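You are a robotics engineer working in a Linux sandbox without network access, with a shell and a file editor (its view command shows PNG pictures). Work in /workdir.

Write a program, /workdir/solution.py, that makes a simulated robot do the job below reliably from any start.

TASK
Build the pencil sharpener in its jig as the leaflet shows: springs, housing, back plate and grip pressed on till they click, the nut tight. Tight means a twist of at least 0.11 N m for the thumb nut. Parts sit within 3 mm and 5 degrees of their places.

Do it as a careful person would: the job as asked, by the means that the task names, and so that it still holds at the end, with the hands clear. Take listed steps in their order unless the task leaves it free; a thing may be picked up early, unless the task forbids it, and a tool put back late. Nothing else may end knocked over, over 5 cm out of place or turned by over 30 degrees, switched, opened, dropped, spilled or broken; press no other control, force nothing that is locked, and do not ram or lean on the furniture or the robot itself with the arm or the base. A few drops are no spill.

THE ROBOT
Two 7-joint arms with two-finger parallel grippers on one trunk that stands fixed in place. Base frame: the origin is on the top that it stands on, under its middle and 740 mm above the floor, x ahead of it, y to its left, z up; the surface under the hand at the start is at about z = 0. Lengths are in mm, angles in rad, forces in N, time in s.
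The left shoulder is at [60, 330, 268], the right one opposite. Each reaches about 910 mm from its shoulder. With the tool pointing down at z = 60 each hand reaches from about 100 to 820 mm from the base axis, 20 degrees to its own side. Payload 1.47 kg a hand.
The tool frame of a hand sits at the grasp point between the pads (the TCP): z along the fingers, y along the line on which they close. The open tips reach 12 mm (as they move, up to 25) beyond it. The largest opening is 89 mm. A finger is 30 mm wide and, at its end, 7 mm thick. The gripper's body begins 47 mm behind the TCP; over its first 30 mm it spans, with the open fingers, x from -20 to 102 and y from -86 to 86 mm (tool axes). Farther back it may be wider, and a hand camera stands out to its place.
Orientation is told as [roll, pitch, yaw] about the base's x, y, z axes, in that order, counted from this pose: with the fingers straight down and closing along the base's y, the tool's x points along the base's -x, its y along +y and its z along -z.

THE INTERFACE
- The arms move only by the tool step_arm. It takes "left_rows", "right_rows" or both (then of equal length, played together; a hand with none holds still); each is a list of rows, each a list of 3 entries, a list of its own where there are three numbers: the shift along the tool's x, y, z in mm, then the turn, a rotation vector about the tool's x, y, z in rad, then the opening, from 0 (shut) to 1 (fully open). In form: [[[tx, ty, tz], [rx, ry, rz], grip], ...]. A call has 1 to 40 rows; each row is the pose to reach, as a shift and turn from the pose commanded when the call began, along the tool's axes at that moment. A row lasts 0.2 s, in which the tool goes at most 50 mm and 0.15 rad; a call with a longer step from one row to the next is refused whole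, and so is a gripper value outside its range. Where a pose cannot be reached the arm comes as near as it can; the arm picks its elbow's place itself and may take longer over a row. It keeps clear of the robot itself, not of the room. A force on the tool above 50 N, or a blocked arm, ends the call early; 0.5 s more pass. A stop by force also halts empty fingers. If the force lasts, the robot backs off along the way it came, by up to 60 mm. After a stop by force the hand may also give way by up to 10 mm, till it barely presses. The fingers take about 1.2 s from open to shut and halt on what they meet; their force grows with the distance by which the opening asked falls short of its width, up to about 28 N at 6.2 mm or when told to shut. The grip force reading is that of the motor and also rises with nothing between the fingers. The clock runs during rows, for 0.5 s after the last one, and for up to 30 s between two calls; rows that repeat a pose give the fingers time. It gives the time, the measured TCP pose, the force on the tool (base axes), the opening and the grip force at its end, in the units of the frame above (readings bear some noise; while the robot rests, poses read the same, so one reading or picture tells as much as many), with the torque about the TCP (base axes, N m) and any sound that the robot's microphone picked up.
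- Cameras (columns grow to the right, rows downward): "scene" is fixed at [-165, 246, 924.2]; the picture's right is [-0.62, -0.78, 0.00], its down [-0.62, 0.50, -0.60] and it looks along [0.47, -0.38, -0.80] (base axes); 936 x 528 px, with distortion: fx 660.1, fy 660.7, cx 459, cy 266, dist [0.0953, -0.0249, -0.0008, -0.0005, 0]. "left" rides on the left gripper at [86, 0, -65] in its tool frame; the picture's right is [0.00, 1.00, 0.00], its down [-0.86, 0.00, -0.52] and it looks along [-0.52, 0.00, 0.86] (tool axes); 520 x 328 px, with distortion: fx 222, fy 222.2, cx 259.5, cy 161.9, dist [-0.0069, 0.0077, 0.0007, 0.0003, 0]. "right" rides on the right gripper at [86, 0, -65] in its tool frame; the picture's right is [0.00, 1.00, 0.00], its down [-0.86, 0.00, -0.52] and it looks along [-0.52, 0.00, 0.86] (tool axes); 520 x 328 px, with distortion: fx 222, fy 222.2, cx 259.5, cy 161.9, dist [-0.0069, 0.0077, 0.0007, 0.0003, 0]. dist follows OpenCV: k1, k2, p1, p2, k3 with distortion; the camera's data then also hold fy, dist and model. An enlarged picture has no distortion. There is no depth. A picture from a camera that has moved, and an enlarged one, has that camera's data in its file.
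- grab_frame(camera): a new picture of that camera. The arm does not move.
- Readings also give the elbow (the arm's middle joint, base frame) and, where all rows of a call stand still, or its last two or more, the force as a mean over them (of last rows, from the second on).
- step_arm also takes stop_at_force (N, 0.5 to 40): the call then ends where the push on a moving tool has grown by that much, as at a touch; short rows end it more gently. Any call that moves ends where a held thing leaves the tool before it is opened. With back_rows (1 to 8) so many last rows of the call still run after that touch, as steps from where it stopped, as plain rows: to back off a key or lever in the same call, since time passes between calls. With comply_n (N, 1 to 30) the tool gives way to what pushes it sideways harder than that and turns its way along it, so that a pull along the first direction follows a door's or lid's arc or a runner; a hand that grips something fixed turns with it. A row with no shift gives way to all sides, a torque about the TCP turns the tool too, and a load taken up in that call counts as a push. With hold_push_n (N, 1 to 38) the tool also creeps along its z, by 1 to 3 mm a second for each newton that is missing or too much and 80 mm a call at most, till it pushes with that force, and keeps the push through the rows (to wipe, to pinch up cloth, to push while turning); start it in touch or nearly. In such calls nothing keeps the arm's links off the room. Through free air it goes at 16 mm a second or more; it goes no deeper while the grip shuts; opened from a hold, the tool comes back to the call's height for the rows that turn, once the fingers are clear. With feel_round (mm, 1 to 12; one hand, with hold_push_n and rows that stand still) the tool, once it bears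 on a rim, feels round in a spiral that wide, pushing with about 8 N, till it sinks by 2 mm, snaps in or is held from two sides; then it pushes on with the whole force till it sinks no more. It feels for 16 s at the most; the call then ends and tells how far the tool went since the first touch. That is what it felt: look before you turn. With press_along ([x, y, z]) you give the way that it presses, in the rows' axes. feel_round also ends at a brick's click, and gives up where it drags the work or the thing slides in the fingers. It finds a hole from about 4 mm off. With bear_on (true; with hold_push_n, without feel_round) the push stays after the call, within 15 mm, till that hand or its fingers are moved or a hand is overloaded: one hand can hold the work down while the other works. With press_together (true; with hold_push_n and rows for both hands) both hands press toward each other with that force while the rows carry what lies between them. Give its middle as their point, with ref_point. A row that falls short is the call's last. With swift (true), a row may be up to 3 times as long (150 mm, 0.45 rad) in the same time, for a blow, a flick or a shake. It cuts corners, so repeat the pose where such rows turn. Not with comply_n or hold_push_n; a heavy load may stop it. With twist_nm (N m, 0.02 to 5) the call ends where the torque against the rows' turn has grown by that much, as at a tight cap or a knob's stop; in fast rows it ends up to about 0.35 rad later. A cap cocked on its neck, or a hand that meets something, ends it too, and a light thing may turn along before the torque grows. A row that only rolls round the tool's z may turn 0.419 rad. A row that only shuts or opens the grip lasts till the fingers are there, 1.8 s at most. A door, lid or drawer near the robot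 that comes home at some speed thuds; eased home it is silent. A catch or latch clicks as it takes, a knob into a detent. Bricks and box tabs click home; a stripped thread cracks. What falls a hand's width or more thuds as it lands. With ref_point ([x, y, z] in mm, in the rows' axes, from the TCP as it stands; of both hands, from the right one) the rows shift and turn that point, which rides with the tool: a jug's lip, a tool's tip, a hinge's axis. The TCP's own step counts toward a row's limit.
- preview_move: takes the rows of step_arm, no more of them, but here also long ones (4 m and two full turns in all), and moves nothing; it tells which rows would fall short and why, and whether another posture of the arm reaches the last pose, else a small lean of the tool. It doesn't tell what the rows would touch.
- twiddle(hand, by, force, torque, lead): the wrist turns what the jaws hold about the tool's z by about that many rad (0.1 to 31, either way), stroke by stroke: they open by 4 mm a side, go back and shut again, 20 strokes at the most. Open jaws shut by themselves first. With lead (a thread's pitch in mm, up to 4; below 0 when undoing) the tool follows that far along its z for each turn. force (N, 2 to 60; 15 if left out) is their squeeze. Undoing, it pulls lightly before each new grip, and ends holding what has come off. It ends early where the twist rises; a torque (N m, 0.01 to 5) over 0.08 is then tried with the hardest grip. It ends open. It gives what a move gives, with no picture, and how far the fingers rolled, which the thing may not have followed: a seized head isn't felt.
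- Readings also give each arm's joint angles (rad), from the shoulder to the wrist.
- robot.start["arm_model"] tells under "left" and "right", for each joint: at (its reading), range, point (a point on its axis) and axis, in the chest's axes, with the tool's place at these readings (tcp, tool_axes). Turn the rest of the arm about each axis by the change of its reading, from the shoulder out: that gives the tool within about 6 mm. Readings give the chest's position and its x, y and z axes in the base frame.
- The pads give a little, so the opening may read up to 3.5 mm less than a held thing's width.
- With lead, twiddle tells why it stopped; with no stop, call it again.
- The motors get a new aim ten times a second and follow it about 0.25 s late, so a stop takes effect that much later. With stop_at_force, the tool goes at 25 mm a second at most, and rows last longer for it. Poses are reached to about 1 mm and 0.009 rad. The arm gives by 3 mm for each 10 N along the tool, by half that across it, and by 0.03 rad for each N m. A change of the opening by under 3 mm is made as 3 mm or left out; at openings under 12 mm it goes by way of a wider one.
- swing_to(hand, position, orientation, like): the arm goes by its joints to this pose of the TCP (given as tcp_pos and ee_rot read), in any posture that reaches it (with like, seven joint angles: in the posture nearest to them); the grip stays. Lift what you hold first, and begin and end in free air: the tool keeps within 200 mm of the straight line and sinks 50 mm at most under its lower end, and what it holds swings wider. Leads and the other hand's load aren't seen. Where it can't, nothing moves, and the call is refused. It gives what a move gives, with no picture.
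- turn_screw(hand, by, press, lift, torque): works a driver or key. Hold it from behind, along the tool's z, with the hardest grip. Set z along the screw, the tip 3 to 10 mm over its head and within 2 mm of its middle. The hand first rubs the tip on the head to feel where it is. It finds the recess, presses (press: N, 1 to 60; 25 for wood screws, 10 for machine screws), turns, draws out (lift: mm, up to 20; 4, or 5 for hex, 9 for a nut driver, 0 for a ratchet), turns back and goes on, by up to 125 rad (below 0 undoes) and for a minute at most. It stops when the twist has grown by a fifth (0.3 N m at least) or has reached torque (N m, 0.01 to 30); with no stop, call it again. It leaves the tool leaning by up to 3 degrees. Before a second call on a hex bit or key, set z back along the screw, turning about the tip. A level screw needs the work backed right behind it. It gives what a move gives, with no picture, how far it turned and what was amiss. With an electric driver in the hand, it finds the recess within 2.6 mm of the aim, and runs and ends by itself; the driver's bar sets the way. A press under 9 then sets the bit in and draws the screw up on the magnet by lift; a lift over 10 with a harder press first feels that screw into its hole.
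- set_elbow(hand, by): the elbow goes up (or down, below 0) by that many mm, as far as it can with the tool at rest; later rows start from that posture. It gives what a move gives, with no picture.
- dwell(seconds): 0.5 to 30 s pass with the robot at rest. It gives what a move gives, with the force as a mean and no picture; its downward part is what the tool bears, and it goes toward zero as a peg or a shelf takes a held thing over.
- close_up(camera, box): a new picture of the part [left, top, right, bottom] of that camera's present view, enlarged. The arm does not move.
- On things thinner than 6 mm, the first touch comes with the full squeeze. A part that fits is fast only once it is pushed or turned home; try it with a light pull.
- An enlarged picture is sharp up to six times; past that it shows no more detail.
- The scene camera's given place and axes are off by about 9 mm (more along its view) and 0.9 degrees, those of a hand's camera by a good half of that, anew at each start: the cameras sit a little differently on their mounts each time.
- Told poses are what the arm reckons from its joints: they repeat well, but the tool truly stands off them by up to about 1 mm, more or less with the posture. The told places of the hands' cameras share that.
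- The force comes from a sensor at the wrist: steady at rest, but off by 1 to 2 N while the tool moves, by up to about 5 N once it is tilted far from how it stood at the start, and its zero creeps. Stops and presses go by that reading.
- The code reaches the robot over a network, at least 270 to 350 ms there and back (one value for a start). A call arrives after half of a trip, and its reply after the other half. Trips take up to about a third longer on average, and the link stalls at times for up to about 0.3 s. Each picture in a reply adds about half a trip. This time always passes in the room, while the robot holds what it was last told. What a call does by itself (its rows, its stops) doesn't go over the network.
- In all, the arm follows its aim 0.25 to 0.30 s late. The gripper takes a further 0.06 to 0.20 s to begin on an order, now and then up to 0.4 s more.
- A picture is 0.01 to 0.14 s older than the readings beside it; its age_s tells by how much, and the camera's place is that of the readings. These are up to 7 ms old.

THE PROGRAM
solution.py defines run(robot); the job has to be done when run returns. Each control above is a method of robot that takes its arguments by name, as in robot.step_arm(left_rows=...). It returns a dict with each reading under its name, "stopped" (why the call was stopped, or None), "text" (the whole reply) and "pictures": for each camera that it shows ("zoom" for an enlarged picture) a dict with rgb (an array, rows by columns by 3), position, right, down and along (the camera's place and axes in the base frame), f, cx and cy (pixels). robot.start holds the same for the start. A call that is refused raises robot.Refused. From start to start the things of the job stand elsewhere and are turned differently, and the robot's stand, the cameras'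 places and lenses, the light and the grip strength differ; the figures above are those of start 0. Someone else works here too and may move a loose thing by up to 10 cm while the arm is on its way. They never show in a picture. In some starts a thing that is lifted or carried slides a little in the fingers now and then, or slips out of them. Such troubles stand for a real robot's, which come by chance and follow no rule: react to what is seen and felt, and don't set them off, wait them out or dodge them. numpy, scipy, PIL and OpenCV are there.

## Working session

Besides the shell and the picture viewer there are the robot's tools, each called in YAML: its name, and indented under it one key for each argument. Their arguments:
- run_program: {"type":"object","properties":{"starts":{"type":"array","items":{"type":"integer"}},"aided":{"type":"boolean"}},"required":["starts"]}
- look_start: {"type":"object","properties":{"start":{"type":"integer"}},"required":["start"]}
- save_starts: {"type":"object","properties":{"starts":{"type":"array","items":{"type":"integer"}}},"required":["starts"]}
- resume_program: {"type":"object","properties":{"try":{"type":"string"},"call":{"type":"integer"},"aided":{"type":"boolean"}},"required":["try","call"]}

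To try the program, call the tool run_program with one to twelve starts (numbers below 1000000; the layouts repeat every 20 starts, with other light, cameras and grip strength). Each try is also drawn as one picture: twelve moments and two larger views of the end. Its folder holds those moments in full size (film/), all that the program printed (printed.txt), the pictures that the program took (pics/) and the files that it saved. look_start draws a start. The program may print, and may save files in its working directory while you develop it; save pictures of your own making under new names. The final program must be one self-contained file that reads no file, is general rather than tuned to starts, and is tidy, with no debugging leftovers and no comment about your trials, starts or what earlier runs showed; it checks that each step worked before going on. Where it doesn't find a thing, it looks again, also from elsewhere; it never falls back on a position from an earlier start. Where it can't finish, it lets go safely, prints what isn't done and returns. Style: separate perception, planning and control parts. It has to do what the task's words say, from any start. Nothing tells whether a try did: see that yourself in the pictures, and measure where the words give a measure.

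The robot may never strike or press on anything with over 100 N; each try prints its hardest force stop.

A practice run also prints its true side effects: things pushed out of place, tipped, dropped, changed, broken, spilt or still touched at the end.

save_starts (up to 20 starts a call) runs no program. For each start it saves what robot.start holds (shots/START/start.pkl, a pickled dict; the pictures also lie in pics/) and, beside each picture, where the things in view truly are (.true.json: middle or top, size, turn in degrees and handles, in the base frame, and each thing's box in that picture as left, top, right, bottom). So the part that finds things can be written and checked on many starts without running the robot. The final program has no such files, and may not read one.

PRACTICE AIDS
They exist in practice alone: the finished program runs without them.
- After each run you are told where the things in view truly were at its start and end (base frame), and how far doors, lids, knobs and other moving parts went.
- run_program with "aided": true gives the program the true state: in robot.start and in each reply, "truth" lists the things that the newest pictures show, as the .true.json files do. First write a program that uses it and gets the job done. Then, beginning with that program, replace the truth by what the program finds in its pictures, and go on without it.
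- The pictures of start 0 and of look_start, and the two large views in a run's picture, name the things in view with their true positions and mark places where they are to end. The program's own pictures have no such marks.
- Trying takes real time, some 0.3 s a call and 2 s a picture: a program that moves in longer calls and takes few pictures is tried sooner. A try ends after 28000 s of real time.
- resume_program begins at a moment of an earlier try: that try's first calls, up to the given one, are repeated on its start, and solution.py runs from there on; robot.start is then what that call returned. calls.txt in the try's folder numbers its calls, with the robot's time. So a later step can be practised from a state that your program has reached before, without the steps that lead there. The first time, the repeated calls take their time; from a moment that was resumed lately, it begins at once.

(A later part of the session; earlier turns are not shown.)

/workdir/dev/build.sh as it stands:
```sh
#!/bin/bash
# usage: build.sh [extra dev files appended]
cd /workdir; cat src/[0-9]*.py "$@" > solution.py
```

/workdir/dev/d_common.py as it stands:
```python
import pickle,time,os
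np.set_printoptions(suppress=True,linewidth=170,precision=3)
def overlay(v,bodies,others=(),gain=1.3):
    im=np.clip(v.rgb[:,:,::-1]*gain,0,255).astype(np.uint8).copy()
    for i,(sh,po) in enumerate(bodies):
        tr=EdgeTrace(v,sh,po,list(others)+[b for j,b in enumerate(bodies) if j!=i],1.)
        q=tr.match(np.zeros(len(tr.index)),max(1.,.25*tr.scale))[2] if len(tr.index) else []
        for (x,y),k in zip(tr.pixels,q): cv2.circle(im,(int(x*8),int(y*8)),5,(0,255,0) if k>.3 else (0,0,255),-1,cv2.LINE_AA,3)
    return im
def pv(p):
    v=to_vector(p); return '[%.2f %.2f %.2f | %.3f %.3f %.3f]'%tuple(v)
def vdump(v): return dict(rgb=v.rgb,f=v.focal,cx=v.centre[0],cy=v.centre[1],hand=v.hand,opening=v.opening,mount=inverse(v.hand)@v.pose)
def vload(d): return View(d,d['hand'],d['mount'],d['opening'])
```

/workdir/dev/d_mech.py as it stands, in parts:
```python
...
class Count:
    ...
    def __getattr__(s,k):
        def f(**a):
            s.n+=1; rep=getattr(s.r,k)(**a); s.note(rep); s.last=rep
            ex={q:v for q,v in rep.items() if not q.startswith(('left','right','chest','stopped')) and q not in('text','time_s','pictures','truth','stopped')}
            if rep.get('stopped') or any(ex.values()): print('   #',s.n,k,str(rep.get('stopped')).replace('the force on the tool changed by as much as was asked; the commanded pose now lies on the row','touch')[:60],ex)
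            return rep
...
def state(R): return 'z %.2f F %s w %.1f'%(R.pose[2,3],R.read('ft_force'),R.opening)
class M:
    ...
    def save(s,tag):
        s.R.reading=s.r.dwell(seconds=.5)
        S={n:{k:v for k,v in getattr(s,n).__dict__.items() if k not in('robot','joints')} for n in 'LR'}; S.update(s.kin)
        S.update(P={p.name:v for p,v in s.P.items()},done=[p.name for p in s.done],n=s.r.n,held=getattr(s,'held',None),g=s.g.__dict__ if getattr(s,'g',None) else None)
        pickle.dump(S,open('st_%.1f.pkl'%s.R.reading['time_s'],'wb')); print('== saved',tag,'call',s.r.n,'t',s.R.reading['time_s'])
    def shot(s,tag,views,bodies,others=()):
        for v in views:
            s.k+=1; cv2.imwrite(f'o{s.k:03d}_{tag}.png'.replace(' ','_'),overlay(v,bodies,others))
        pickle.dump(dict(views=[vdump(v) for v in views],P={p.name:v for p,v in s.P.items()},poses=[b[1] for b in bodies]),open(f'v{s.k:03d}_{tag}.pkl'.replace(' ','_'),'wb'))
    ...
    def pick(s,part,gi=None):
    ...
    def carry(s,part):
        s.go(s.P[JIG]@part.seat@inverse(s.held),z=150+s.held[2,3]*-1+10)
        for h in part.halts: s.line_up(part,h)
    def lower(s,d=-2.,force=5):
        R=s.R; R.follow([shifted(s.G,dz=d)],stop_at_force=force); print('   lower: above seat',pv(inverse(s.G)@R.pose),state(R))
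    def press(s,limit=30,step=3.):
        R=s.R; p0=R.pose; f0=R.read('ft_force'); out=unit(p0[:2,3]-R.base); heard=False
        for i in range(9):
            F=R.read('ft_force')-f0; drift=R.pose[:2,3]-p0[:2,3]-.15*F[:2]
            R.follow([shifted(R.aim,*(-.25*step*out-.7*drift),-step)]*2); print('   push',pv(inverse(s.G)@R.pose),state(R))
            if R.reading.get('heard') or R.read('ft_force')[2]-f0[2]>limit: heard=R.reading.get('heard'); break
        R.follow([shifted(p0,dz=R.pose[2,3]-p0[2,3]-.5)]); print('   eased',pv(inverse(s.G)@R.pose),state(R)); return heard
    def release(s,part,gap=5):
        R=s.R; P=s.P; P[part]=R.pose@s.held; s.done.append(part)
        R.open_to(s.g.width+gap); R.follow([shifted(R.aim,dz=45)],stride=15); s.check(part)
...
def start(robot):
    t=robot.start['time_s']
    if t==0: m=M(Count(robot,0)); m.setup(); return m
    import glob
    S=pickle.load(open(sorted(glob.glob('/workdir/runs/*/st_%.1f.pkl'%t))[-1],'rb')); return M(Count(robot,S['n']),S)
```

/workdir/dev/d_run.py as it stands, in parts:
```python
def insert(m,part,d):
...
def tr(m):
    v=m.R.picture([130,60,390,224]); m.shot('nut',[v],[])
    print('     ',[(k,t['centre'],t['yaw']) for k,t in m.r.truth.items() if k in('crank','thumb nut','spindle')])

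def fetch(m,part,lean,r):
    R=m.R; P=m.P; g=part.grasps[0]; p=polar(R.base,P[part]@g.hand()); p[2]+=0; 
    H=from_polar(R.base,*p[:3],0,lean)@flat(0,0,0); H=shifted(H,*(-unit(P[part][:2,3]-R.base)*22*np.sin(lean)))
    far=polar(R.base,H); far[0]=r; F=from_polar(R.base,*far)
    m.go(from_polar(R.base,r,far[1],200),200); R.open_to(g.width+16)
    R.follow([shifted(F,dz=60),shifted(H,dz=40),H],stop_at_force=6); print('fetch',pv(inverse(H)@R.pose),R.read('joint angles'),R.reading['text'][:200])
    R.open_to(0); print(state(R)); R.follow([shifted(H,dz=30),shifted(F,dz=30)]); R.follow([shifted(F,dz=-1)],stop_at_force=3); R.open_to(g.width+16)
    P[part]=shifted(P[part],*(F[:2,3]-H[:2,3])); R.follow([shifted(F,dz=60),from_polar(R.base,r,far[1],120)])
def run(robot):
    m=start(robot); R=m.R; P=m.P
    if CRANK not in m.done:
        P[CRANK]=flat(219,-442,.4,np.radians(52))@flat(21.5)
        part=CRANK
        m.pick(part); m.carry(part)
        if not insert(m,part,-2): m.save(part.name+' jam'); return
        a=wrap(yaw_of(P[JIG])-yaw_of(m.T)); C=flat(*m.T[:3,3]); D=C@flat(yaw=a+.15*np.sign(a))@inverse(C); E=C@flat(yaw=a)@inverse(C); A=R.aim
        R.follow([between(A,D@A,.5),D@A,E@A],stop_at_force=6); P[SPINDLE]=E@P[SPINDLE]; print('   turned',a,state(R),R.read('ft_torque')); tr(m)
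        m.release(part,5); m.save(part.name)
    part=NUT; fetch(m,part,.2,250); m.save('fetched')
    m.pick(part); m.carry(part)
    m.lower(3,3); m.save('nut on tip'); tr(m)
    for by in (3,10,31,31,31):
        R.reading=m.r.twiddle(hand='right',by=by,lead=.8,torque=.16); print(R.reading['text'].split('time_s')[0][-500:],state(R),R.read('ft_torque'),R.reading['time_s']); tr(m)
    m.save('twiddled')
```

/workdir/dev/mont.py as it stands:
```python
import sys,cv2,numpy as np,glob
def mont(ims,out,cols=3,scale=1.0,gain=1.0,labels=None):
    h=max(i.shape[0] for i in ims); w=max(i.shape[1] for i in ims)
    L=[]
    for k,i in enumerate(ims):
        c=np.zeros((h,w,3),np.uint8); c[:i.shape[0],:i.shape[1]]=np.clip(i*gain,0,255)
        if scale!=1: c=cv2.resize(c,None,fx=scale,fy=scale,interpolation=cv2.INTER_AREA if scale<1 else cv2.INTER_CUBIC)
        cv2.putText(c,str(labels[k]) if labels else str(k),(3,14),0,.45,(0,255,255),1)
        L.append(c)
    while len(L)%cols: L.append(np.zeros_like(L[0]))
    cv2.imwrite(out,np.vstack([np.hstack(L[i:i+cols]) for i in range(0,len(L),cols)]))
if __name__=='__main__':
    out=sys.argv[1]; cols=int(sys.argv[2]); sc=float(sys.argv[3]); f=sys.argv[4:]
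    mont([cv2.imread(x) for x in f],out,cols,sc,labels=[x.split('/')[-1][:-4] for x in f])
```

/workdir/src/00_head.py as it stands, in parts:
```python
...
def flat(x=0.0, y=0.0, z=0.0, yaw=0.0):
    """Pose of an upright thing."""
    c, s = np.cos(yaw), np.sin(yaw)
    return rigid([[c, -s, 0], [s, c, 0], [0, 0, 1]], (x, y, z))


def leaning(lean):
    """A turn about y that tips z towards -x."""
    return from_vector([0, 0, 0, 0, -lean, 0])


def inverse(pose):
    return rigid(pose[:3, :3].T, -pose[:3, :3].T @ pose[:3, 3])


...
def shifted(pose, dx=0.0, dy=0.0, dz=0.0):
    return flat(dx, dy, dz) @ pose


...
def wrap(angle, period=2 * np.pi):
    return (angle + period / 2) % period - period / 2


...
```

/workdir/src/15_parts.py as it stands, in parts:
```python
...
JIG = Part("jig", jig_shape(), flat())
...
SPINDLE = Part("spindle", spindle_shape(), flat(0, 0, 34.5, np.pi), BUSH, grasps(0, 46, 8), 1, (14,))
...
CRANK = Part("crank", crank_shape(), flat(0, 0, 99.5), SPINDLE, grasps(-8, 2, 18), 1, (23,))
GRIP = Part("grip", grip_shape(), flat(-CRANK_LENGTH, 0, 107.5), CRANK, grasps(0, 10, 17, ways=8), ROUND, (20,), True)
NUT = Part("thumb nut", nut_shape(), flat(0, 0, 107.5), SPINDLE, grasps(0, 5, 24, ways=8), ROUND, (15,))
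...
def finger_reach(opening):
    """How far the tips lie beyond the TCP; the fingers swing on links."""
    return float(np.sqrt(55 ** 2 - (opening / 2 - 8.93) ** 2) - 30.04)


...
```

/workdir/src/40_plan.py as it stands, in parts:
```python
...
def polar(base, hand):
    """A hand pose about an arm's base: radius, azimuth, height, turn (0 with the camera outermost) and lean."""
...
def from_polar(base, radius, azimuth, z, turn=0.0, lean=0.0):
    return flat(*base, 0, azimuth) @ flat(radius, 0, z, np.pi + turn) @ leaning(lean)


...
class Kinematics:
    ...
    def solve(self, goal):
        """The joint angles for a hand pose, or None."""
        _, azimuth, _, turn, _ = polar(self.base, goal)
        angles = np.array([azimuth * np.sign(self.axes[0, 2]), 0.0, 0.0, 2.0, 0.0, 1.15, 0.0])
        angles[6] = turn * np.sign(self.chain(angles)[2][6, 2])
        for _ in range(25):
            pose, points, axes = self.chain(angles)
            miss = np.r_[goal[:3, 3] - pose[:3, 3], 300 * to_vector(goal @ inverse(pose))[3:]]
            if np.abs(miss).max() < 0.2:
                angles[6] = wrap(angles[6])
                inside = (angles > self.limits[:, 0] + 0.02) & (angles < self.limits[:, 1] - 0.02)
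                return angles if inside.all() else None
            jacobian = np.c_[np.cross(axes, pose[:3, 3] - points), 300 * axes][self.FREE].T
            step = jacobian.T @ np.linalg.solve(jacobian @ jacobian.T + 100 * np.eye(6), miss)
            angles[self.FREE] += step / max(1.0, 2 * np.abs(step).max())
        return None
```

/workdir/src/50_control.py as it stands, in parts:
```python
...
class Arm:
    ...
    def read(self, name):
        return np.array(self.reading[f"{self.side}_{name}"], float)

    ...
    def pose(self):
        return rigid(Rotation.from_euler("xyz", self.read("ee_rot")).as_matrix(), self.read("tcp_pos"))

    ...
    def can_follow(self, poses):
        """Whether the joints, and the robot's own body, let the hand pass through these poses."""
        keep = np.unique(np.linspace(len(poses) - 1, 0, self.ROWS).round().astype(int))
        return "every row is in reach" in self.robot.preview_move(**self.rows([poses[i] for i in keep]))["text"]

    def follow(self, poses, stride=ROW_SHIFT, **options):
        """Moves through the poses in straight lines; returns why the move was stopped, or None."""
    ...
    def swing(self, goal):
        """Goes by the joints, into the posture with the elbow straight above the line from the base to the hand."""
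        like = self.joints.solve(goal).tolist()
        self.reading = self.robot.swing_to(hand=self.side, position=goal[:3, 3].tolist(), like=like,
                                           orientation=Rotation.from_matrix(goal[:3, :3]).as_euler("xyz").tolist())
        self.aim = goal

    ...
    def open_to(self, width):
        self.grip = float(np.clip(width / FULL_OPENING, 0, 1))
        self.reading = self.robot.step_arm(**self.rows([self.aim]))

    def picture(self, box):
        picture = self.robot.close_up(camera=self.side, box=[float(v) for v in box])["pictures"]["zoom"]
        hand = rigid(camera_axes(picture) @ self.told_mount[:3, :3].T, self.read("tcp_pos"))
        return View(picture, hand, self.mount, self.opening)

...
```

```bash
cd /workdir; python3 - <<'E'
s=open('src/40_plan.py').read()
s=s.replace("for _ in range(25):","for _ in range(40):").replace("angles[6] = wrap(angles[6])","angles[[4, 6]] = wrap(angles[[4, 6]])").replace("max(1.0, 2 * np.abs(step).max())","max(1.0, 3 * np.abs(step).max())")
open('src/40_plan.py','w').write(s)
s=open('dev/d_run.py').read()
s=s[:s.index("    part=NUT; fetch")]+'''    part=NUT; L=m.L
    if not hasattr(m,'stage') : pass
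    fetch(m,part,.2,250); m.pick(part); m.carry(part)
    m.lower(3,3); tr(m); t0=time.time()
    J=P[JIG]; c=R.pose[:2,3]; az=polar(R.base,R.pose); H=lambda turn: from_polar(R.base,az[0],az[1],J[2,3]+112+finger_reach(24),turn)
    R.open_to(34); R.swing(H(-.3)); print(state(R),pv(inverse(R.aim)@R.pose))
    G=J@flat(yaw=np.radians(85))@flat(39,0,100)@leaning(-1.2)@flat(z=24.2,yaw=-np.pi/2)
    L.reading=R.reading; L.open_to(0); L.swing(shifted(G@flat(z=90),dz=120)); print(L.reading['stopped'],L.read('joint angles'),L.can_follow([G@flat(z=60),G]))
    print(L.follow([G@flat(z=60)]),L.follow([G],stop_at_force=6),pv(inverse(G)@L.pose),L.read('ft_force'))
    def lp(): m.shot('left',[L.picture([160,100,360,226])],[]); print('     ',[(k,t['centre'],t['yaw'],t.get('tilt')) for k,t in m.r.truth.items() if k in('crank','thumb nut','spindle')])
    lp(); m.save('stop placed'); print(R.can_follow([H(t) for t in(-.8,-1.3,-1.9,-2.5)]))
    for k in range(24):
        R.reading=L.reading=m.r.twiddle(hand='right',by=2.2,lead=.8,torque=.16); R.aim=R.pose; R.grip=R.opening/88.8; rep=R.reading
        print(k,state(R),R.read('ft_torque'),L.read('ft_force'),R.read('joint angles')[[0,2,6]],R.reading['time_s'],round(time.time()-t0))
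        if k==0: print([l for l in rep['text'].split('\\n') if not l.startswith(('left','right','chest'))])
        if rep['stopped'] or rep['fingers rolled']<2: print([l for l in rep['text'].split('\\n') if not l.startswith(('left','right','chest'))]); break
        R.swing(H(-.3))
        if k%4==0: lp()
    lp(); m.save('twiddled')
    R.follow([shifted(R.aim,dz=50)]); L.follow([G@flat(z=60),shifted(G@flat(z=90),dz=120)]); L.swing(from_polar(L.base,220,-.3,620)); m.done.append(NUT); P[NUT]=J@NUT.seat
    m.shot('end',[R.picture([0,0,520,328])],[]); tr(m); m.save('left away')
'''
s=s.replace("    if not hasattr(m,'stage') : pass\n","")
open('dev/d_run.py','w').write(s)
s=open('dev/d_mech.py').read()
s=s.replace("if rep.get('stopped') or any(ex.values()): print","if k=='twiddle' and not rep.get('stopped'): ex={}\n            if rep.get('stopped') or any(ex.values()): print").replace("[:60],ex)","[:160],ex)")
open('dev/d_mech.py','w').write(s)
E
dev/build.sh dev/d_common.py dev/d_mech.py dev/d_run.py
```

```text
(no output)
```

resume_program:
  try: "021_start0"
  call: 345
  aided: true

```text
start 0: the program ran to its end; ended at 884 s after 117 calls; force stops 0; side effects: none; picture: runs/024_start0/film.png
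truly, at the start (base frame, mm): chuck middle [200.0, -7.0, 23.0], turned -58.0 degrees; front plate middle [379.0, 164.0, 29.0], turned -106.0 degrees; bush middle [273.0, -282.0, 7.0], turned -95.0 degrees; spindle middle [336.0, -254.0, 44.0], turned -87.0 degrees; fluted roller middle [338.0, -306.0, 26.0], turned -87.0 degrees; ring gear middle [260.0, -343.0, 4.0], turned -83.0 degrees; clear drawer middle [203.0, 78.0, 27.0], turned -80.0 degrees; collar middle [144.0, -174.0, 4.0], turned -107.0 degrees; crank middle [219.0, -442.0, 12.0], turned -128.0 degrees; feed spring middle [341.0, -351.0, 27.0], turned -87.0 degrees; feed spring middle [343.0, -396.0, 27.0], turned -87.0 degrees; housing middle [225.0, 265.0, 26.0], turned -102.0 degrees; back plate middle [314.0, 9.0, 6.0], turned -16.0 degrees; crank grip middle [378.0, -509.0, 13.0], turned -99.0 degrees; leaflet middle [540.0, -252.0, 133.0], turned -76.0 degrees; pegged block middle [339.0, -321.0, 12.0], turned -87.0 degrees
truly, at the end (base frame, mm): chuck middle [304.0, -120.0, 33.0], turned -90.0 degrees; front plate middle [269.0, -120.0, 52.0], turned -90.0 degrees; spindle middle [294.0, -117.0, 77.0], turned 104.0 degrees; collar middle [295.0, -120.0, 95.0], turned -123.0 degrees; crank middle [286.0, -100.0, 112.0], turned 114.0 degrees; housing middle [269.0, -120.0, 57.0], turned -90.0 degrees; back plate middle [269.0, -120.0, 86.0], turned -91.0 degrees; thumb nut middle [295.0, -120.0, 114.0], turned -177.0 degrees; crank grip middle [378.0, -509.0, 13.0], turned -99.0 degrees; pegged block middle [338.0, -321.0, 12.0], turned -87.0 degrees; leaflet middle [540.0, -252.0, 133.0], turned -76.0 degrees
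0.5 -0.1] [0.194 0.545 2.267] 700.9 170
6 z 137.00 F [-0.4  0.3  0.1] w 35.1 [-0.05 -0.05  0.01] [0.7 0.6 0.4] [0.194 0.546 2.269] 712.7 193
7 z 137.20 F [-0.4  0.2  0.1] w 34.4 [-0.03 -0.06  0.01] [ 1.1  0.5 -0.2] [0.192 0.543 2.264] 724.7 220
8 z 136.70 F [-0.5  0.1  0.1] w 35.1 [-0.01 -0.09  0.02] [0.7 1.  0.5] [0.19  0.548 2.269] 736.2 242
      [('spindle', [294.0, -117.0, 77.0], 114.0, 1), ('crank', [287.0, -98.0, 109.0], 115.0, 12), ('thumb nut', [297.0, -120.0, 119.0], 23.0, 0)]
9 z 136.90 F [-0.8  0.1  0.2] w 35.6 [-0.02 -0.13  0.02] [ 1.1  0.6 -0.3] [0.192 0.546 2.269] 748.2 273
10 z 137.00 F [-0.7  0.   0.4] w 35.6 [-0.01 -0.11  0.01] [0.9 1.  0.9] [0.192 0.546 2.265] 760.0 298
11 z 137.20 F [-0.6  0.1  0.4] w 34.4 [-0.02 -0.09  0.  ] [0.8 0.4 0. ] [0.194 0.543 2.265] 771.8 328
12 z 136.80 F [-0.7  0.3  0.4] w 35.6 [-0.03 -0.11  0.01] [0.9 0.6 0. ] [0.195 0.545 2.267] 783.2 351
      [('spindle', [294.0, -117.0, 77.0], 112.0, 1), ('crank', [285.0, -99.0, 110.0], 115.0, 8), ('thumb nut', [295.0, -119.0, 116.0], -158.0, 1)]
13 z 136.70 F [-0.6  0.2  0.3] w 36.0 [-0.03 -0.09  0.01] [0.7 2.1 3. ] [0.194 0.546 2.265] 795.2 378
14 z 137.20 F [-0.8  0.3  0.1] w 35.6 [-0.04 -0.12  0.01] [-0.1  2.7  4.2] [0.197 0.536 2.26 ] 807.2 418
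15 z 137.30 F [-0.7  0.3  0.3] w 34.4 [-0.04 -0.11  0.01] [1.1 0.5 0.3] [0.188 0.548 2.265] 818.9 449
16 z 137.20 F [-0.8  0.1  0.3] w 35.1 [-0.01 -0.12  0.02] [1.  0.5 0.3] [0.192 0.546 2.262] 830.5 466
      [('spindle', [294.0, -116.0, 77.0], 106.0, 0), ('crank', [286.0, -100.0, 112.0], 115.0, 1), ('thumb nut', [295.0, -119.0, 115.0], 64.0, 0)]
17 z 136.80 F [-0.6  0.1  0.3] w 36.0 [-0.02 -0.09  0.01] [1.1 0.4 0.2] [0.195 0.539 2.262] 842.5 486
18 z 137.10 F [-0.8  0.1  0.3] w 36.4 [-0.02 -0.13  0.01] [1.2 0.7 0.3] [0.126 0.625 2.234] 856.8 511
   # 454 twiddle the twist at the wrist rose to the torque asked for {'fingers rolled': 0.297, 'strokes': 2}
19 z 137.30 F [-0.9  0.4  0.3] w 36.0 [-0.05 -0.13  0.02] [0.7 0.4 0.4] [0.639 0.087 0.56 ] 872.2 532
['time_s: 872.2', 'fingers rolled: 0.297', 'strokes: 2', 'stopped: the twist at the wrist rose to the torque asked for']
      [('spindle', [294.0, -117.0, 77.0], 104.0, 0), ('crank', [286.0, -100.0, 112.0], 114.0, 0), ('thumb nut', [295.0, -120.0, 114.0], -177.0, 0)]
== saved twiddled call 456 t 874.3
      [('spindle', [294.0, -117.0, 77.0], 104.0), ('crank', [286.0, -100.0, 112.0], 114.0), ('thumb nut', [295.0, -120.0, 114.0], -177.0)]
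== saved left away call 462 t 884.1
```

```bash
cd /workdir; tail -n +22 runs/024_start0/printed.txt | cut -c1-260
```

```text
left_grip_width: 88.8
left_gripper_force: 0.1
lef
z 30.50 F [-0.6  0.5 -0.1] w 22.8
   # 378 step_arm stopped in row 1 (right hand): touch's line, as far along as the tool got {}
thumb nut look [0.56 0.17 -0.11 | 0.000 -0.000 -0.000] 0.78 [('[0.45 0.12 -0.24 | -0.000 -0.000 1.833]', 0.88), ('[4.40 3.84 -0.09 | 0.000 0.000 1.833]', 0.28)]
 at grasp [0.31 -0.46 -0.36 | 0.002 -0.002 0.002] z 29.80 F [-0.7  0.8  0.1] w 39.6
 shut z 29.70 F [-0.6  0.7  0.4] w 22.4 in hand [-0.65 0.06 0.42 | -0.003 0.002 -0.001] 0.78
 lifted z 60.60 F [-0.7  0.3  0.3] w 22.4
 halt 15 held change [-0.01 -0.12 -0.19 | 0.001 -0.011 0.000] 0.77 212
   jig [-0.20 0.12 -0.35 | 0.000 0.000 -0.002] 0.51 2300
   base spindle [0.41 -0.46 0.02 | 0.001 -0.017 -0.300] 0.33 66 top [0.783 0.332]
   arrive 1 [0.06 -0.09 -0.18 | 0.002 -0.000 -0.002]
   # 399 step_arm stopped in row 1 (right hand): touch's line, as far along as the tool got {}
   lower: above seat [-0.36 -0.38 5.12 | 0.002 -0.000 -0.002] z 142.60 F [-0.6  0.7  0.6] w 22.4
      [('spindle', [293.0, -120.0, 77.0], 180.0), ('crank', [274.0, -119.0, 109.0], -180.0), ('thumb nut', [297.0, -119.0, 119.0], 23.0)]
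z 136.80 F [-0.6  0.7  0.3] w 34.4 [0.22 0.01 -0.41 | 0.002 -0.000 -0.001]
None [ 0.368 -0.482  0.023  2.749  1.47   1.117  2.524] True
None None [-0.62 0.20 -0.32 | -0.003 -0.002 -0.002] [ 0.9  0.3 -0.4]
      [('spindle', [293.0, -120.0, 77.0], 180.0, 0), ('crank', [274.0, -119.0, 109.0], -180.0, 9), ('thumb nut', [297.0, -120.0, 119.0], 23.0, 0)]
== saved stop placed call 409 t 632.0
True
0 z 136.90 F [-0.5  0.6  0.1] w 35.6 [-0.1  -0.08  0.01] [ 0.7  0.4 -0.3] [0.197 0.539 2.267] 641.1 29
['time_s: 641.1', 'fingers rolled: 2.199', 'strokes: 2']
      [('spindle', [295.0, -117.0, 77.0], 116.0, 1), ('crank', [287.0, -99.0, 109.0], 116.0, 11), ('thumb nut', [297.0, -120.0, 119.0], 23.0, 0)]
1 z 137.00 F [-0.5  0.5  0.2] w 35.1 [-0.09 -0.08  0.02] [0.9 0.5 0.3] [0.192 0.543 2.262] 653.5 57
2 z 136.70 F [-0.4  0.4  0.1] w 34.4 [-0.06 -0.07  0.01] [ 1.4  0.2 -0.3] [0.19  0.546 2.265] 665.3 86
3 z 137.30 F [-0.6  0.4  0.2] w 34.9 [-0.06 -0.09  0.01] [1.3 0.4 0. ] [0.188 0.545 2.257] 676.8 104
4 z 137.30 F [-0.7  0.3  0. ] w 35.6 [-0.05 -0.1   0.02] [1.  0.4 0.3] [0.197 0.539 2.267] 688.8 137
      [('spindle', [295.0, -117.0, 77.0], 115.0, 1), ('crank', [287.0, -98.0, 109.0], 116.0, 13), ('thumb nut', [297.0, -120.0, 119.0], 23.0, 0)]
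5 z 137.30 F [-0.6  0.2  0.2] w 35.6 [-0.04 -0.09  0.01] [ 1.2  0.5 -0.1] [0.194 0.545 2.267] 700.9 170
6 z 137.00 F [-0.4  0.3  0.1] w 35.1 [-0.05 -0.05  0.01] [0.7 0.6 0.4] [0.194 0.546 2.269] 712.7 193
7 z 137.20 F [-0.4  0.2  0.1] w 34.4 [-0.03 -0.06  0.01] [ 1.1  0.5 -0.2] [0.192 0.543 2.264] 724.7 220
8 z 136.70 F [-0.5  0.1  0.1] w 35.1 [-0.01 -0.09  0.02] [0.7 1.  0.5] [0.19  0.548 2.269] 736.2 242
      [('spindle', [294.0, -117.0, 77.0], 114.0, 1), ('crank', [287.0, -98.0, 109.0], 115.0, 12), ('thumb nut', [297.0, -120.0, 119.0], 23.0, 0)]
9 z 136.90 F [-0.8  0.1  0.2] w 35.6 [-0.02 -0.13  0.02] [ 1.1  0.6 -0.3] [0.192 0.546 2.269] 748.2 273
10 z 137.00 F [-0.7  0.   0.4] w 35.6 [-0.01 -0.11  0.01] [0.9 1.  0.9] [0.192 0.546 2.265] 760.0 298
11 z 137.20 F [-0.6  0.1  0.4] w 34.4 [-0.02 -0.09  0.  ] [0.8 0.4 0. ] [0.194 0.543 2.265] 771.8 328
12 z 136.80 F [-0.7  0.3  0.4] w 35.6 [-0.03 -0.11  0.01] [0.9 0.6 0. ] [0.195 0.545 2.267] 783.2 351
      [('spindle', [294.0, -117.0, 77.0], 112.0, 1), ('crank', [285.0, -99.0, 110.0], 115.0, 8), ('thumb nut', [295.0, -119.0, 116.0], -158.0, 1)]
13 z 136.70 F [-0.6  0.2  0.3] w 36.0 [-0.03 -0.09  0.01] [0.7 2.1 3. ] [0.194 0.546 2.265] 795.2 378
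14 z 137.20 F [-0.8  0.3  0.1] w 35.6 [-0.04 -0.12  0.01] [-0.1  2.7  4.2] [0.197 0.536 2.26 ] 807.2 418
15 z 137.30 F [-0.7  0.3  0.3] w 34.4 [-0.04 -0.11  0.01] [1.1 0.5 0.3] [0.188 0.548 2.265] 818.9 449
16 z 137.20 F [-0.8  0.1  0.3] w 35.1 [-0.01 -0.12  0.02] [1.  0.5 0.3] [0.192 0.546 2.262] 830.5 466
      [('spindle', [294.0, -116.0, 77.0], 106.0, 0), ('crank', [286.0, -100.0, 112.0], 115.0, 1), ('thumb nut', [295.0, -119.0, 115.0], 64.0, 0)]
17 z 136.80 F [-0.6  0.1  0.3] w 36.0 [-0.02 -0.09  0.01] [1.1 0.4 0.2] [0.195 0.539 2.262] 842.5 486
18 z 137.10 F [-0.8  0.1  0.3] w 36.4 [-0.02 -0.13  0.01] [1.2 0.7 0.3] [0.126 0.625 2.234] 856.8 511
   # 454 twiddle the twist at the wrist rose to the torque asked for {'fingers rolled': 0.297, 'strokes': 2}
19 z 137.30 F [-0.9  0.4  0.3] w 36.0 [-0.05 -0.13  0.02] [0.7 0.4 0.4] [0.639 0.087 0.56 ] 872.2 532
['time_s: 872.2', 'fingers rolled: 0.297', 'strokes: 2', 'stopped: the twist at the wrist rose to the torque asked for']
      [('spindle', [294.0, -117.0, 77.0], 104.0, 0), ('crank', [286.0, -100.0, 112.0], 114.0, 0), ('thumb nut', [295.0, -120.0, 114.0], -177.0, 0)]
== saved twiddled call 456 t 874.3
      [('spindle', [294.0, -117.0, 77.0], 104.0), ('crank', [286.0, -100.0, 112.0], 114.0), ('thumb nut', [295.0, -120.0, 114.0], -177.0)]
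== saved left away call 462 t 884.1
```

```bash
cd /workdir
for d in runs/015_start*; do echo $d $(stat -c '%w | %y' $d/solution.py $d/printed.txt $d/film.png | cut -c12-19,50-57 | tr '\n' ' ') $(tail -1 $d/calls.txt); done; for d in runs/01[6-9]* runs/02*; do echo $d $(stat -c '%y' $d/solution.py $d/printed.txt $d/film.png | cut -c12-19 | tr '\n' ' ') $(head -2 $d/calls.txt) $(tail -1 $d/calls.txt); done; cd runs/024_start0;  python3 ../../dev/mont.py /tmp/m.png 3 0.7 o*left.png o*end.png
```

```text
runs/015_start0 12:40:3812:40:38 12:40:3812:40:56 12:41:0800:00:00 6 14.1 s close_up
runs/015_start1 12:39:1012:39:10 12:39:1112:39:32 12:39:4100:00:00 6 13.6 s close_up
runs/015_start2 12:39:2412:39:24 12:39:2512:39:41 12:39:5100:00:00 6 11.9 s close_up
runs/015_start3 12:41:0412:41:04 12:41:0412:41:17 12:41:2700:00:00 6 11.8 s close_up
runs/015_start4 12:41:0312:41:03 12:41:0312:41:18 12:41:2800:00:00 6 13.1 s close_up
runs/015_start5 12:38:4612:38:46 12:38:4712:39:07 12:39:2800:00:00 6 13.1 s close_up
runs/015_start6 12:40:0212:40:02 12:40:0212:40:19 12:40:4500:00:00 6 11.6 s close_up
runs/015_start7 12:38:5012:38:50 12:38:5112:39:11 12:39:2800:00:00 6 13.4 s close_up
runs/015_start8 12:40:2712:40:27 12:40:2712:40:45 12:41:0000:00:00 6 12.8 s close_up
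runs/015_start9 12:40:1812:40:18 12:40:1812:40:35 12:40:5200:00:00 6 11.7 s close_up
runs/016_start0 12:51:48 12:52:34 00:00:00 1 1.7 s step_arm 2 3.5 s step_arm 37 55.3 s close_up
runs/017_start0 12:54:29 12:55:19 00:00:00 1 1.7 s step_arm 2 3.5 s step_arm 36 62.9 s dwell
runs/018_start0 12:56:47 12:59:11 00:00:00 1 1.7 s step_arm 2 3.5 s step_arm 96 153.1 s dwell
runs/019_start0 13:00:24 13:04:16 00:00:00 1 1.7 s step_arm 2 3.5 s step_arm 148 227.2 s dwell
runs/020_start0 13:05:29 13:12:35 00:00:00 1 1.7 s step_arm 2 3.5 s step_arm 354 537.9 s dwell
runs/021_start0 13:16:36 13:23:17 00:00:00 1 1.7 s step_arm 2 3.5 s step_arm 423 634.1 s dwell
runs/022_start0 13:25:16 13:28:05 00:00:00 1 1.7 s step_arm 2 3.5 s step_arm 403 607.9 s dwell
runs/023_start0 13:31:01 13:39:27 00:00:00 1 1.7 s step_arm 2 3.5 s step_arm 417 867.6 s dwell
runs/024_start0 13:45:24 13:55:55 00:00:00 1 1.7 s step_arm 2 3.5 s step_arm 462 884.1 s dwell
```

View /tmp/m.png

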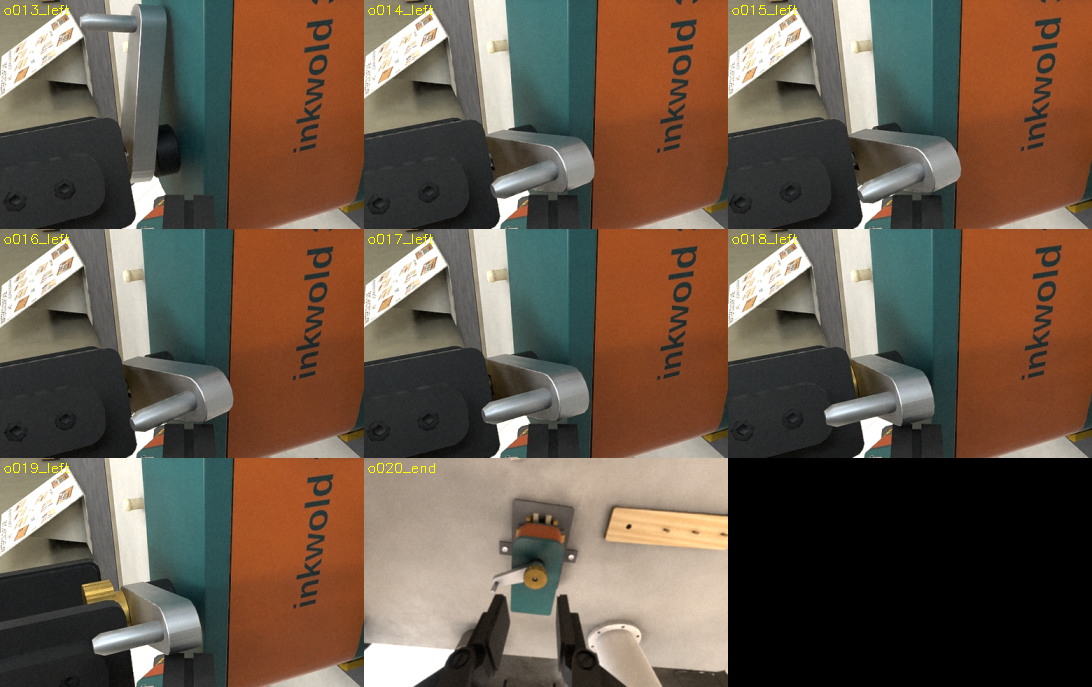

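```bash
cd /workdir; python3 - <<'E'
s=open('dev/d_run.py').read()
s=s[:s.index("def run(robot):")]+'''
def run(robot):
    m=start(robot); R=m.R; L=m.L; P=m.P; J=P[JIG]
    def T(): 
        m.shot('nut',[R.picture([100,20,420,222])],[]); print('     ',[(t['name'],t['centre'],t['yaw'],t.get('tilt')) for t in m.r.last['truth'] if t['name'] in('crank','thumb nut','spindle','crank grip')])
    az=polar(R.base,R.aim); print(az); H=lambda turn: from_polar(R.base,az[0],az[1],J[2,3]+112+finger_reach(24),turn)
    B=lambda u,v,z: J@flat(yaw=np.radians(85))@flat(u,v,z)@leaning(-1.2)@flat(z=24.2,yaw=-np.pi/2)
    R.open_to(34); R.swing(H(-.9))
    print(L.follow([B(39,-3,100),B(62,-3,108),B(62,47,112),B(30,47,104)],stop_at_force=6),L.read('ft_force')); T()
    R.open_to(0); R.follow([R.aim]*2); print(R.read('ft_torque'))
    for k in range(1,8):
        R.follow([H(-.9+.05*k)]*2); print(k,round(np.degrees(polar(R.base,R.pose)[3]+.9),1),R.read('ft_torque'),R.reading['left_ft_force']); T()
        if abs(R.read('ft_torque')[2])>.1: break
    L.follow([B(70,47,118),shifted(B(39,0,100)@flat(z=90),dz=120)]); L.swing(from_polar(L.base,220,-.3,620))
    a=np.radians(180-m.r.truth['crank']['yaw']); t=polar(R.base,R.aim)[3]
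    R.follow([H(t+a*k/12) for k in range(1,13)]); R.open_to(34); T(); R.follow([shifted(R.aim,dz=40)]); T()
    m.done.append(NUT); P[NUT]=J@NUT.seat; P[CRANK]=J@CRANK.seat; P[SPINDLE]=J@SPINDLE.seat; m.save('crank home')
    part=GRIP; m.pick(part); m.carry(part)
    if insert(m,part,-2): m.press(36)
    m.release(part,5); T(); R.swing(flat(300,-120,200,np.pi/2+.6)); T(); m.save('all')
'''
open('dev/d_run.py','w').write(s)
E
dev/build.sh dev/d_common.py dev/d_mech.py dev/d_run.py
```

```text
(no output)
```

resume_program:
  try: "024_start0"
  call: 456
  aided: true

```text
start 0: the program ran to its end; ended at 954 s after 54 calls; force stops 0; side effects: none; picture: runs/025_start0/film.png
truly, at the start (base frame, mm): chuck middle [200.0, -7.0, 23.0], turned -58.0 degrees; front plate middle [379.0, 164.0, 29.0], turned -106.0 degrees; bush middle [273.0, -282.0, 7.0], turned -95.0 degrees; spindle middle [336.0, -254.0, 44.0], turned -87.0 degrees; fluted roller middle [338.0, -306.0, 26.0], turned -87.0 degrees; ring gear middle [260.0, -343.0, 4.0], turned -83.0 degrees; clear drawer middle [203.0, 78.0, 27.0], turned -80.0 degrees; collar middle [144.0, -174.0, 4.0], turned -107.0 degrees; crank middle [219.0, -442.0, 12.0], turned -128.0 degrees; feed spring middle [341.0, -351.0, 27.0], turned -87.0 degrees; feed spring middle [343.0, -396.0, 27.0], turned -87.0 degrees; housing middle [225.0, 265.0, 26.0], turned -102.0 degrees; back plate middle [314.0, 9.0, 6.0], turned -16.0 degrees; crank grip middle [378.0, -509.0, 13.0], turned -99.0 degrees; leaflet middle [540.0, -252.0, 133.0], turned -76.0 degrees; pegged block middle [339.0, -321.0, 12.0], turned -87.0 degrees
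truly, at the end (base frame, mm): chuck middle [305.0, -120.0, 33.0], turned -91.0 degrees; front plate middle [271.0, -120.0, 52.0], turned -90.0 degrees; spindle middle [293.0, -120.0, 77.0], turned 169.0 degrees; collar middle [296.0, -121.0, 95.0], turned -122.0 degrees; crank middle [274.0, -120.0, 111.0], turned 179.0 degrees; housing middle [271.0, -120.0, 57.0], turned -91.0 degrees; back plate middle [271.0, -120.0, 86.0], turned -91.0 degrees; thumb nut middle [295.0, -121.0, 115.0], turned -108.0 degrees; crank grip middle [249.0, -120.0, 119.0], turned -31.0 degrees; pegged block middle [338.0, -321.0, 12.0], turned -87.0 degrees; leaflet middle [540.0, -252.0, 133.0], turned -76.0 degrees
120.0, 115.0], -169.0, 1), ('crank grip', [378.0, -509.0, 13.0], -99.0, 0)]
      [('spindle', [292.0, -121.0, 77.0], 170.0, 0), ('crank', [274.0, -121.0, 112.0], 180.0, 0), ('thumb nut', [296.0, -121.0, 114.0], -107.0, 0), ('crank grip', [378.0, -509.0, 13.0], -99.0, 0)]
      [('spindle', [292.0, -121.0, 77.0], 170.0, 0), ('crank', [274.0, -121.0, 112.0], 180.0, 0), ('thumb nut', [296.0, -121.0, 114.0], -107.0, 0), ('crank grip', [378.0, -509.0, 13.0], -99.0, 0)]
== saved crank home call 476 t 906.5
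grip look [1.00 -0.47 -0.12 | -0.000 0.000 -0.000] 0.51 [('[1.10 -0.39 -0.04 | 0.000 0.000 1.204]', 0.57), ('[8.45 6.18 -0.05 | 0.000 0.000 1.204]', 0.22)]
 at grasp [0.07 0.14 -0.04 | 0.002 0.000 0.000] z 35.20 F [-0.5  0.1  0.3] w 31.2
 shut z 35.00 F [-0.5  0.1  0.7] w 16.0 in hand [0.17 0.04 0.11 | -0.002 -0.000 0.000] 0.61
 lifted z 65.50 F [-0.4  0.   0.3] w 16.0
 halt 20 held change [-0.26 -0.23 -0.34 | -0.005 -0.000 -0.000] 0.66 234
   jig [-0.05 -0.86 -0.26 | 0.000 -0.000 -0.005] 0.57 2197
   base crank [0.07 0.07 -0.01 | -0.000 -0.000 0.002] 0.78 331 top 
   arrive 3 [-0.03 -0.07 0.13 | -0.005 -0.000 0.006]
   # 497 step_arm stopped in row 1 (right hand): touch's line, as far along as the tool got {}
   lower: above seat [-0.24 -0.43 0.93 | 0.004 -0.000 -0.003] z 143.70 F [-0.7  0.   0.8] w 16.0
   push [0.04 -0.85 0.43 | 0.004 0.003 -0.003] z 143.20 F [-2.7  0.   5.4] w 16.0
   push [0.26 -0.92 0.03 | 0.002 0.005 -0.003] z 142.80 F [-5.2  0.2 10.1] w 16.0
   push [0.26 -1.63 -0.47 | 0.000 0.005 -0.001] z 142.30 F [-8.8  0.1 16.1] w 16.0
   # 501 step_arm None {'heard': 'snap'}
   push [0.62 -1.83 -1.47 | 0.000 0.008 -0.001] z 141.30 F [-9.   0.3 18.9] w 16.0
   eased [-0.59 -1.07 -0.57 | 0.004 0.005 -0.002] z 142.20 F [-1.8  0.   4. ] w 16.0
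 placed [-1.22 0.76 0.02 | -0.008 -0.012 -0.002] 0.66 300 [('spindle', [293.0, -120.0, 77.0], 169.0, 2), ('crank grip', [249.0, -120.0, 119.0], -31.0, 2)]
   base grip [-1.37 0.87 0.01 | -0.000 -0.000 -0.002] 0.58 298 top 
   base spindle [0.00 0.00 0.00 | 0.000 0.000 0.000] 0.0 0 top [0. 0.]
      [('spindle', [293.0, -120.0, 77.0], 169.0, 2), ('crank', [274.0, -120.0, 111.0], 179.0, 2), ('thumb nut', [295.0, -121.0, 115.0], -108.0, 2), ('crank grip', [249.0, -120.0, 119.0], -31.0, 2)]
      [('spindle', [293.0, -120.0, 77.0], 169.0, 2), ('crank', [274.0, -120.0, 111.0], 179.0, 2), ('thumb nut', [295.0, -121.0, 115.0], -108.0, 2), ('crank grip', [249.0, -120.0, 119.0], -31.0, 2)]
== saved all call 510 t 954.3
```

```bash
cd /workdir; head -30 runs/025_start0/printed.txt | cut -c1-260
```

```text
[316.811   0.724 137.3    -0.597   0.002]
None [1.1 0.7 0.2]
      [('spindle', [294.0, -117.0, 77.0], 104.0, 0), ('crank', [286.0, -100.0, 112.0], 114.0, 0), ('thumb nut', [295.0, -120.0, 114.0], -177.0, 0), ('crank grip', [378.0, -509.0, 13.0], -99.0, 0)]
[-0.02 -0.13  0.01]
1 2.8 [-0.03 -0.12  0.01] [0.9, 0.8, 0.2]
      [('spindle', [294.0, -117.0, 77.0], 107.0, 0), ('crank', [285.0, -101.0, 112.0], 117.0, 0), ('thumb nut', [295.0, -120.0, 114.0], -174.0, 0), ('crank grip', [378.0, -509.0, 13.0], -99.0, 0)]
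2 5.6 [-0.08 -0.23 -0.08] [-1.2, 0.8, 0.5]
      [('spindle', [294.0, -116.0, 77.0], 109.0, 1), ('crank', [284.0, -101.0, 112.0], 119.0, 1), ('thumb nut', [295.0, -120.0, 114.0], -172.0, 1), ('crank grip', [378.0, -509.0, 13.0], -99.0, 0)]
3 8.6 [ 0.01 -0.21 -0.14] [-1.6, -0.5, -0.1]
      [('spindle', [295.0, -117.0, 77.0], 111.0, 1), ('crank', [285.0, -101.0, 112.0], 121.0, 1), ('thumb nut', [296.0, -120.0, 115.0], -169.0, 1), ('crank grip', [378.0, -509.0, 13.0], -99.0, 0)]
      [('spindle', [292.0, -121.0, 77.0], 170.0, 0), ('crank', [274.0, -121.0, 112.0], 180.0, 0), ('thumb nut', [296.0, -121.0, 114.0], -107.0, 0), ('crank grip', [378.0, -509.0, 13.0], -99.0, 0)]
      [('spindle', [292.0, -121.0, 77.0], 170.0, 0), ('crank', [274.0, -121.0, 112.0], 180.0, 0), ('thumb nut', [296.0, -121.0, 114.0], -107.0, 0), ('crank grip', [378.0, -509.0, 13.0], -99.0, 0)]
== saved crank home call 476 t 906.5
grip look [1.00 -0.47 -0.12 | -0.000 0.000 -0.000] 0.51 [('[1.10 -0.39 -0.04 | 0.000 0.000 1.204]', 0.57), ('[8.45 6.18 -0.05 | 0.000 0.000 1.204]', 0.22)]
 at grasp [0.07 0.14 -0.04 | 0.002 0.000 0.000] z 35.20 F [-0.5  0.1  0.3] w 31.2
 shut z 35.00 F [-0.5  0.1  0.7] w 16.0 in hand [0.17 0.04 0.11 | -0.002 -0.000 0.000] 0.61
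 lifted z 65.50 F [-0.4  0.   0.3] w 16.0
 halt 20 held change [-0.26 -0.23 -0.34 | -0.005 -0.000 -0.000] 0.66 234
   jig [-0.05 -0.86 -0.26 | 0.000 -0.000 -0.005] 0.57 2197
   base crank [0.07 0.07 -0.01 | -0.000 -0.000 0.002] 0.78 331 top 
   arrive 3 [-0.03 -0.07 0.13 | -0.005 -0.000 0.006]
   # 497 step_arm stopped in row 1 (right hand): touch's line, as far along as the tool got {}
   lower: above seat [-0.24 -0.43 0.93 | 0.004 -0.000 -0.003] z 143.70 F [-0.7  0.   0.8] w 16.0
   push [0.04 -0.85 0.43 | 0.004 0.003 -0.003] z 143.20 F [-2.7  0.   5.4] w 16.0
   push [0.26 -0.92 0.03 | 0.002 0.005 -0.003] z 142.80 F [-5.2  0.2 10.1] w 16.0
   push [0.26 -1.63 -0.47 | 0.000 0.005 -0.001] z 142.30 F [-8.8  0.1 16.1] w 16.0
   # 501 step_arm None {'heard': 'snap'}
   push [0.62 -1.83 -1.47 | 0.000 0.008 -0.001] z 141.30 F [-9.   0.3 18.9] w 16.0
   eased [-0.59 -1.07 -0.57 | 0.004 0.005 -0.002] z 142.20 F [-1.8  0.   4. ] w 16.0
 placed [-1.22 0.76 0.02 | -0.008 -0.012 -0.002] 0.66 300 [('spindle', [293.0, -120.0, 77.0], 169.0, 2), ('crank grip', [249.0, -120.0, 119.0], -31.0, 2)]
```

```bash
cd /workdir
python3 - <<'E'
s=open('dev/d_run.py').read()
s=s[:s.index("def run(robot):")]+'''
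def run(robot):
    m=start(robot); R=m.R; L=m.L; P=m.P; J=P[JIG]
    def T(tag=''): 
        R.picture([160,60,360,186]); d={t['name']:t for t in m.r.last['truth']}; y=lambda n:d[n]['yaw'] if n in d else np.nan
        print(tag,'hand %.1f z %.1f Fz %.1f Tz %.2f'%(np.degrees(polar(R.base,R.pose)[3]),R.pose[2,3],R.read('ft_force')[2],R.read('ft_torque')[2]),'crank',y('crank'),'sp-cr',wrap(y('spindle')-y('crank'),360),'nut-sp',wrap(y('thumb nut')-y('spindle'),360),d['crank'].get('tilt') if 'crank' in d else '')
        return y('crank')
    az=polar(R.base,R.aim); H=lambda turn,dz=0: from_polar(R.base,az[0],az[1],J[2,3]+112+finger_reach(24)+dz,turn)
    B=lambda u,v,z: J@flat(yaw=np.radians(85))@flat(u,v,z)@leaning(-1.2)@flat(z=24.2,yaw=-np.pi/2)
    R.open_to(34); R.swing(H(-1.3))
    L.follow([B(39,-3,100),B(62,-3,108)],stop_at_force=6)
    R.open_to(0); R.follow([R.aim]*2); T()
    def push(n,turn):
        rows={'right_rows':[[[0,0,0],[0,0,turn*k/4],0.] for k in range(1,5)]}
        R.reading=m.r.step_arm(**rows,hold_push_n=n,bear_on=True)
    for n in (10,20,30):
        R.reading=m.r.step_arm(right_rows=[[[0,0,0],[0,0,0],0.]]*8,hold_push_n=n,bear_on=True); T('push %d'%n)
        push(n,.1); T(' cw'); push(n,-.1); T(' ccw')
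    R.aim=R.pose; R.follow([H(-1.3)]); R.open_to(34); R.swing(H(-1.6)); R.open_to(0); th=T()
    v=46*np.sin(np.radians(th-85)); L.follow([B(62,v+23.5,112),B(30,v+23.5,104)],stop_at_force=6)
    t=-1.6
    for k in range(12):
        t+=.1; R.follow([H(t)]*2); th=T('loosen')
    L.follow([B(62,v+23.5,112),B(62,v-23.5,112),B(39,v-23.5,102)],stop_at_force=6)
    for k in range(16):
        t-=.1; R.follow([H(t)]*2); th=T('tighten')
        if R.read('ft_torque')[2]>.17: break
'''
open('dev/d_run.py','w').write(s)
E
dev/build.sh dev/d_common.py dev/d_mech.py dev/d_run.py
```

```text
(no output)
```

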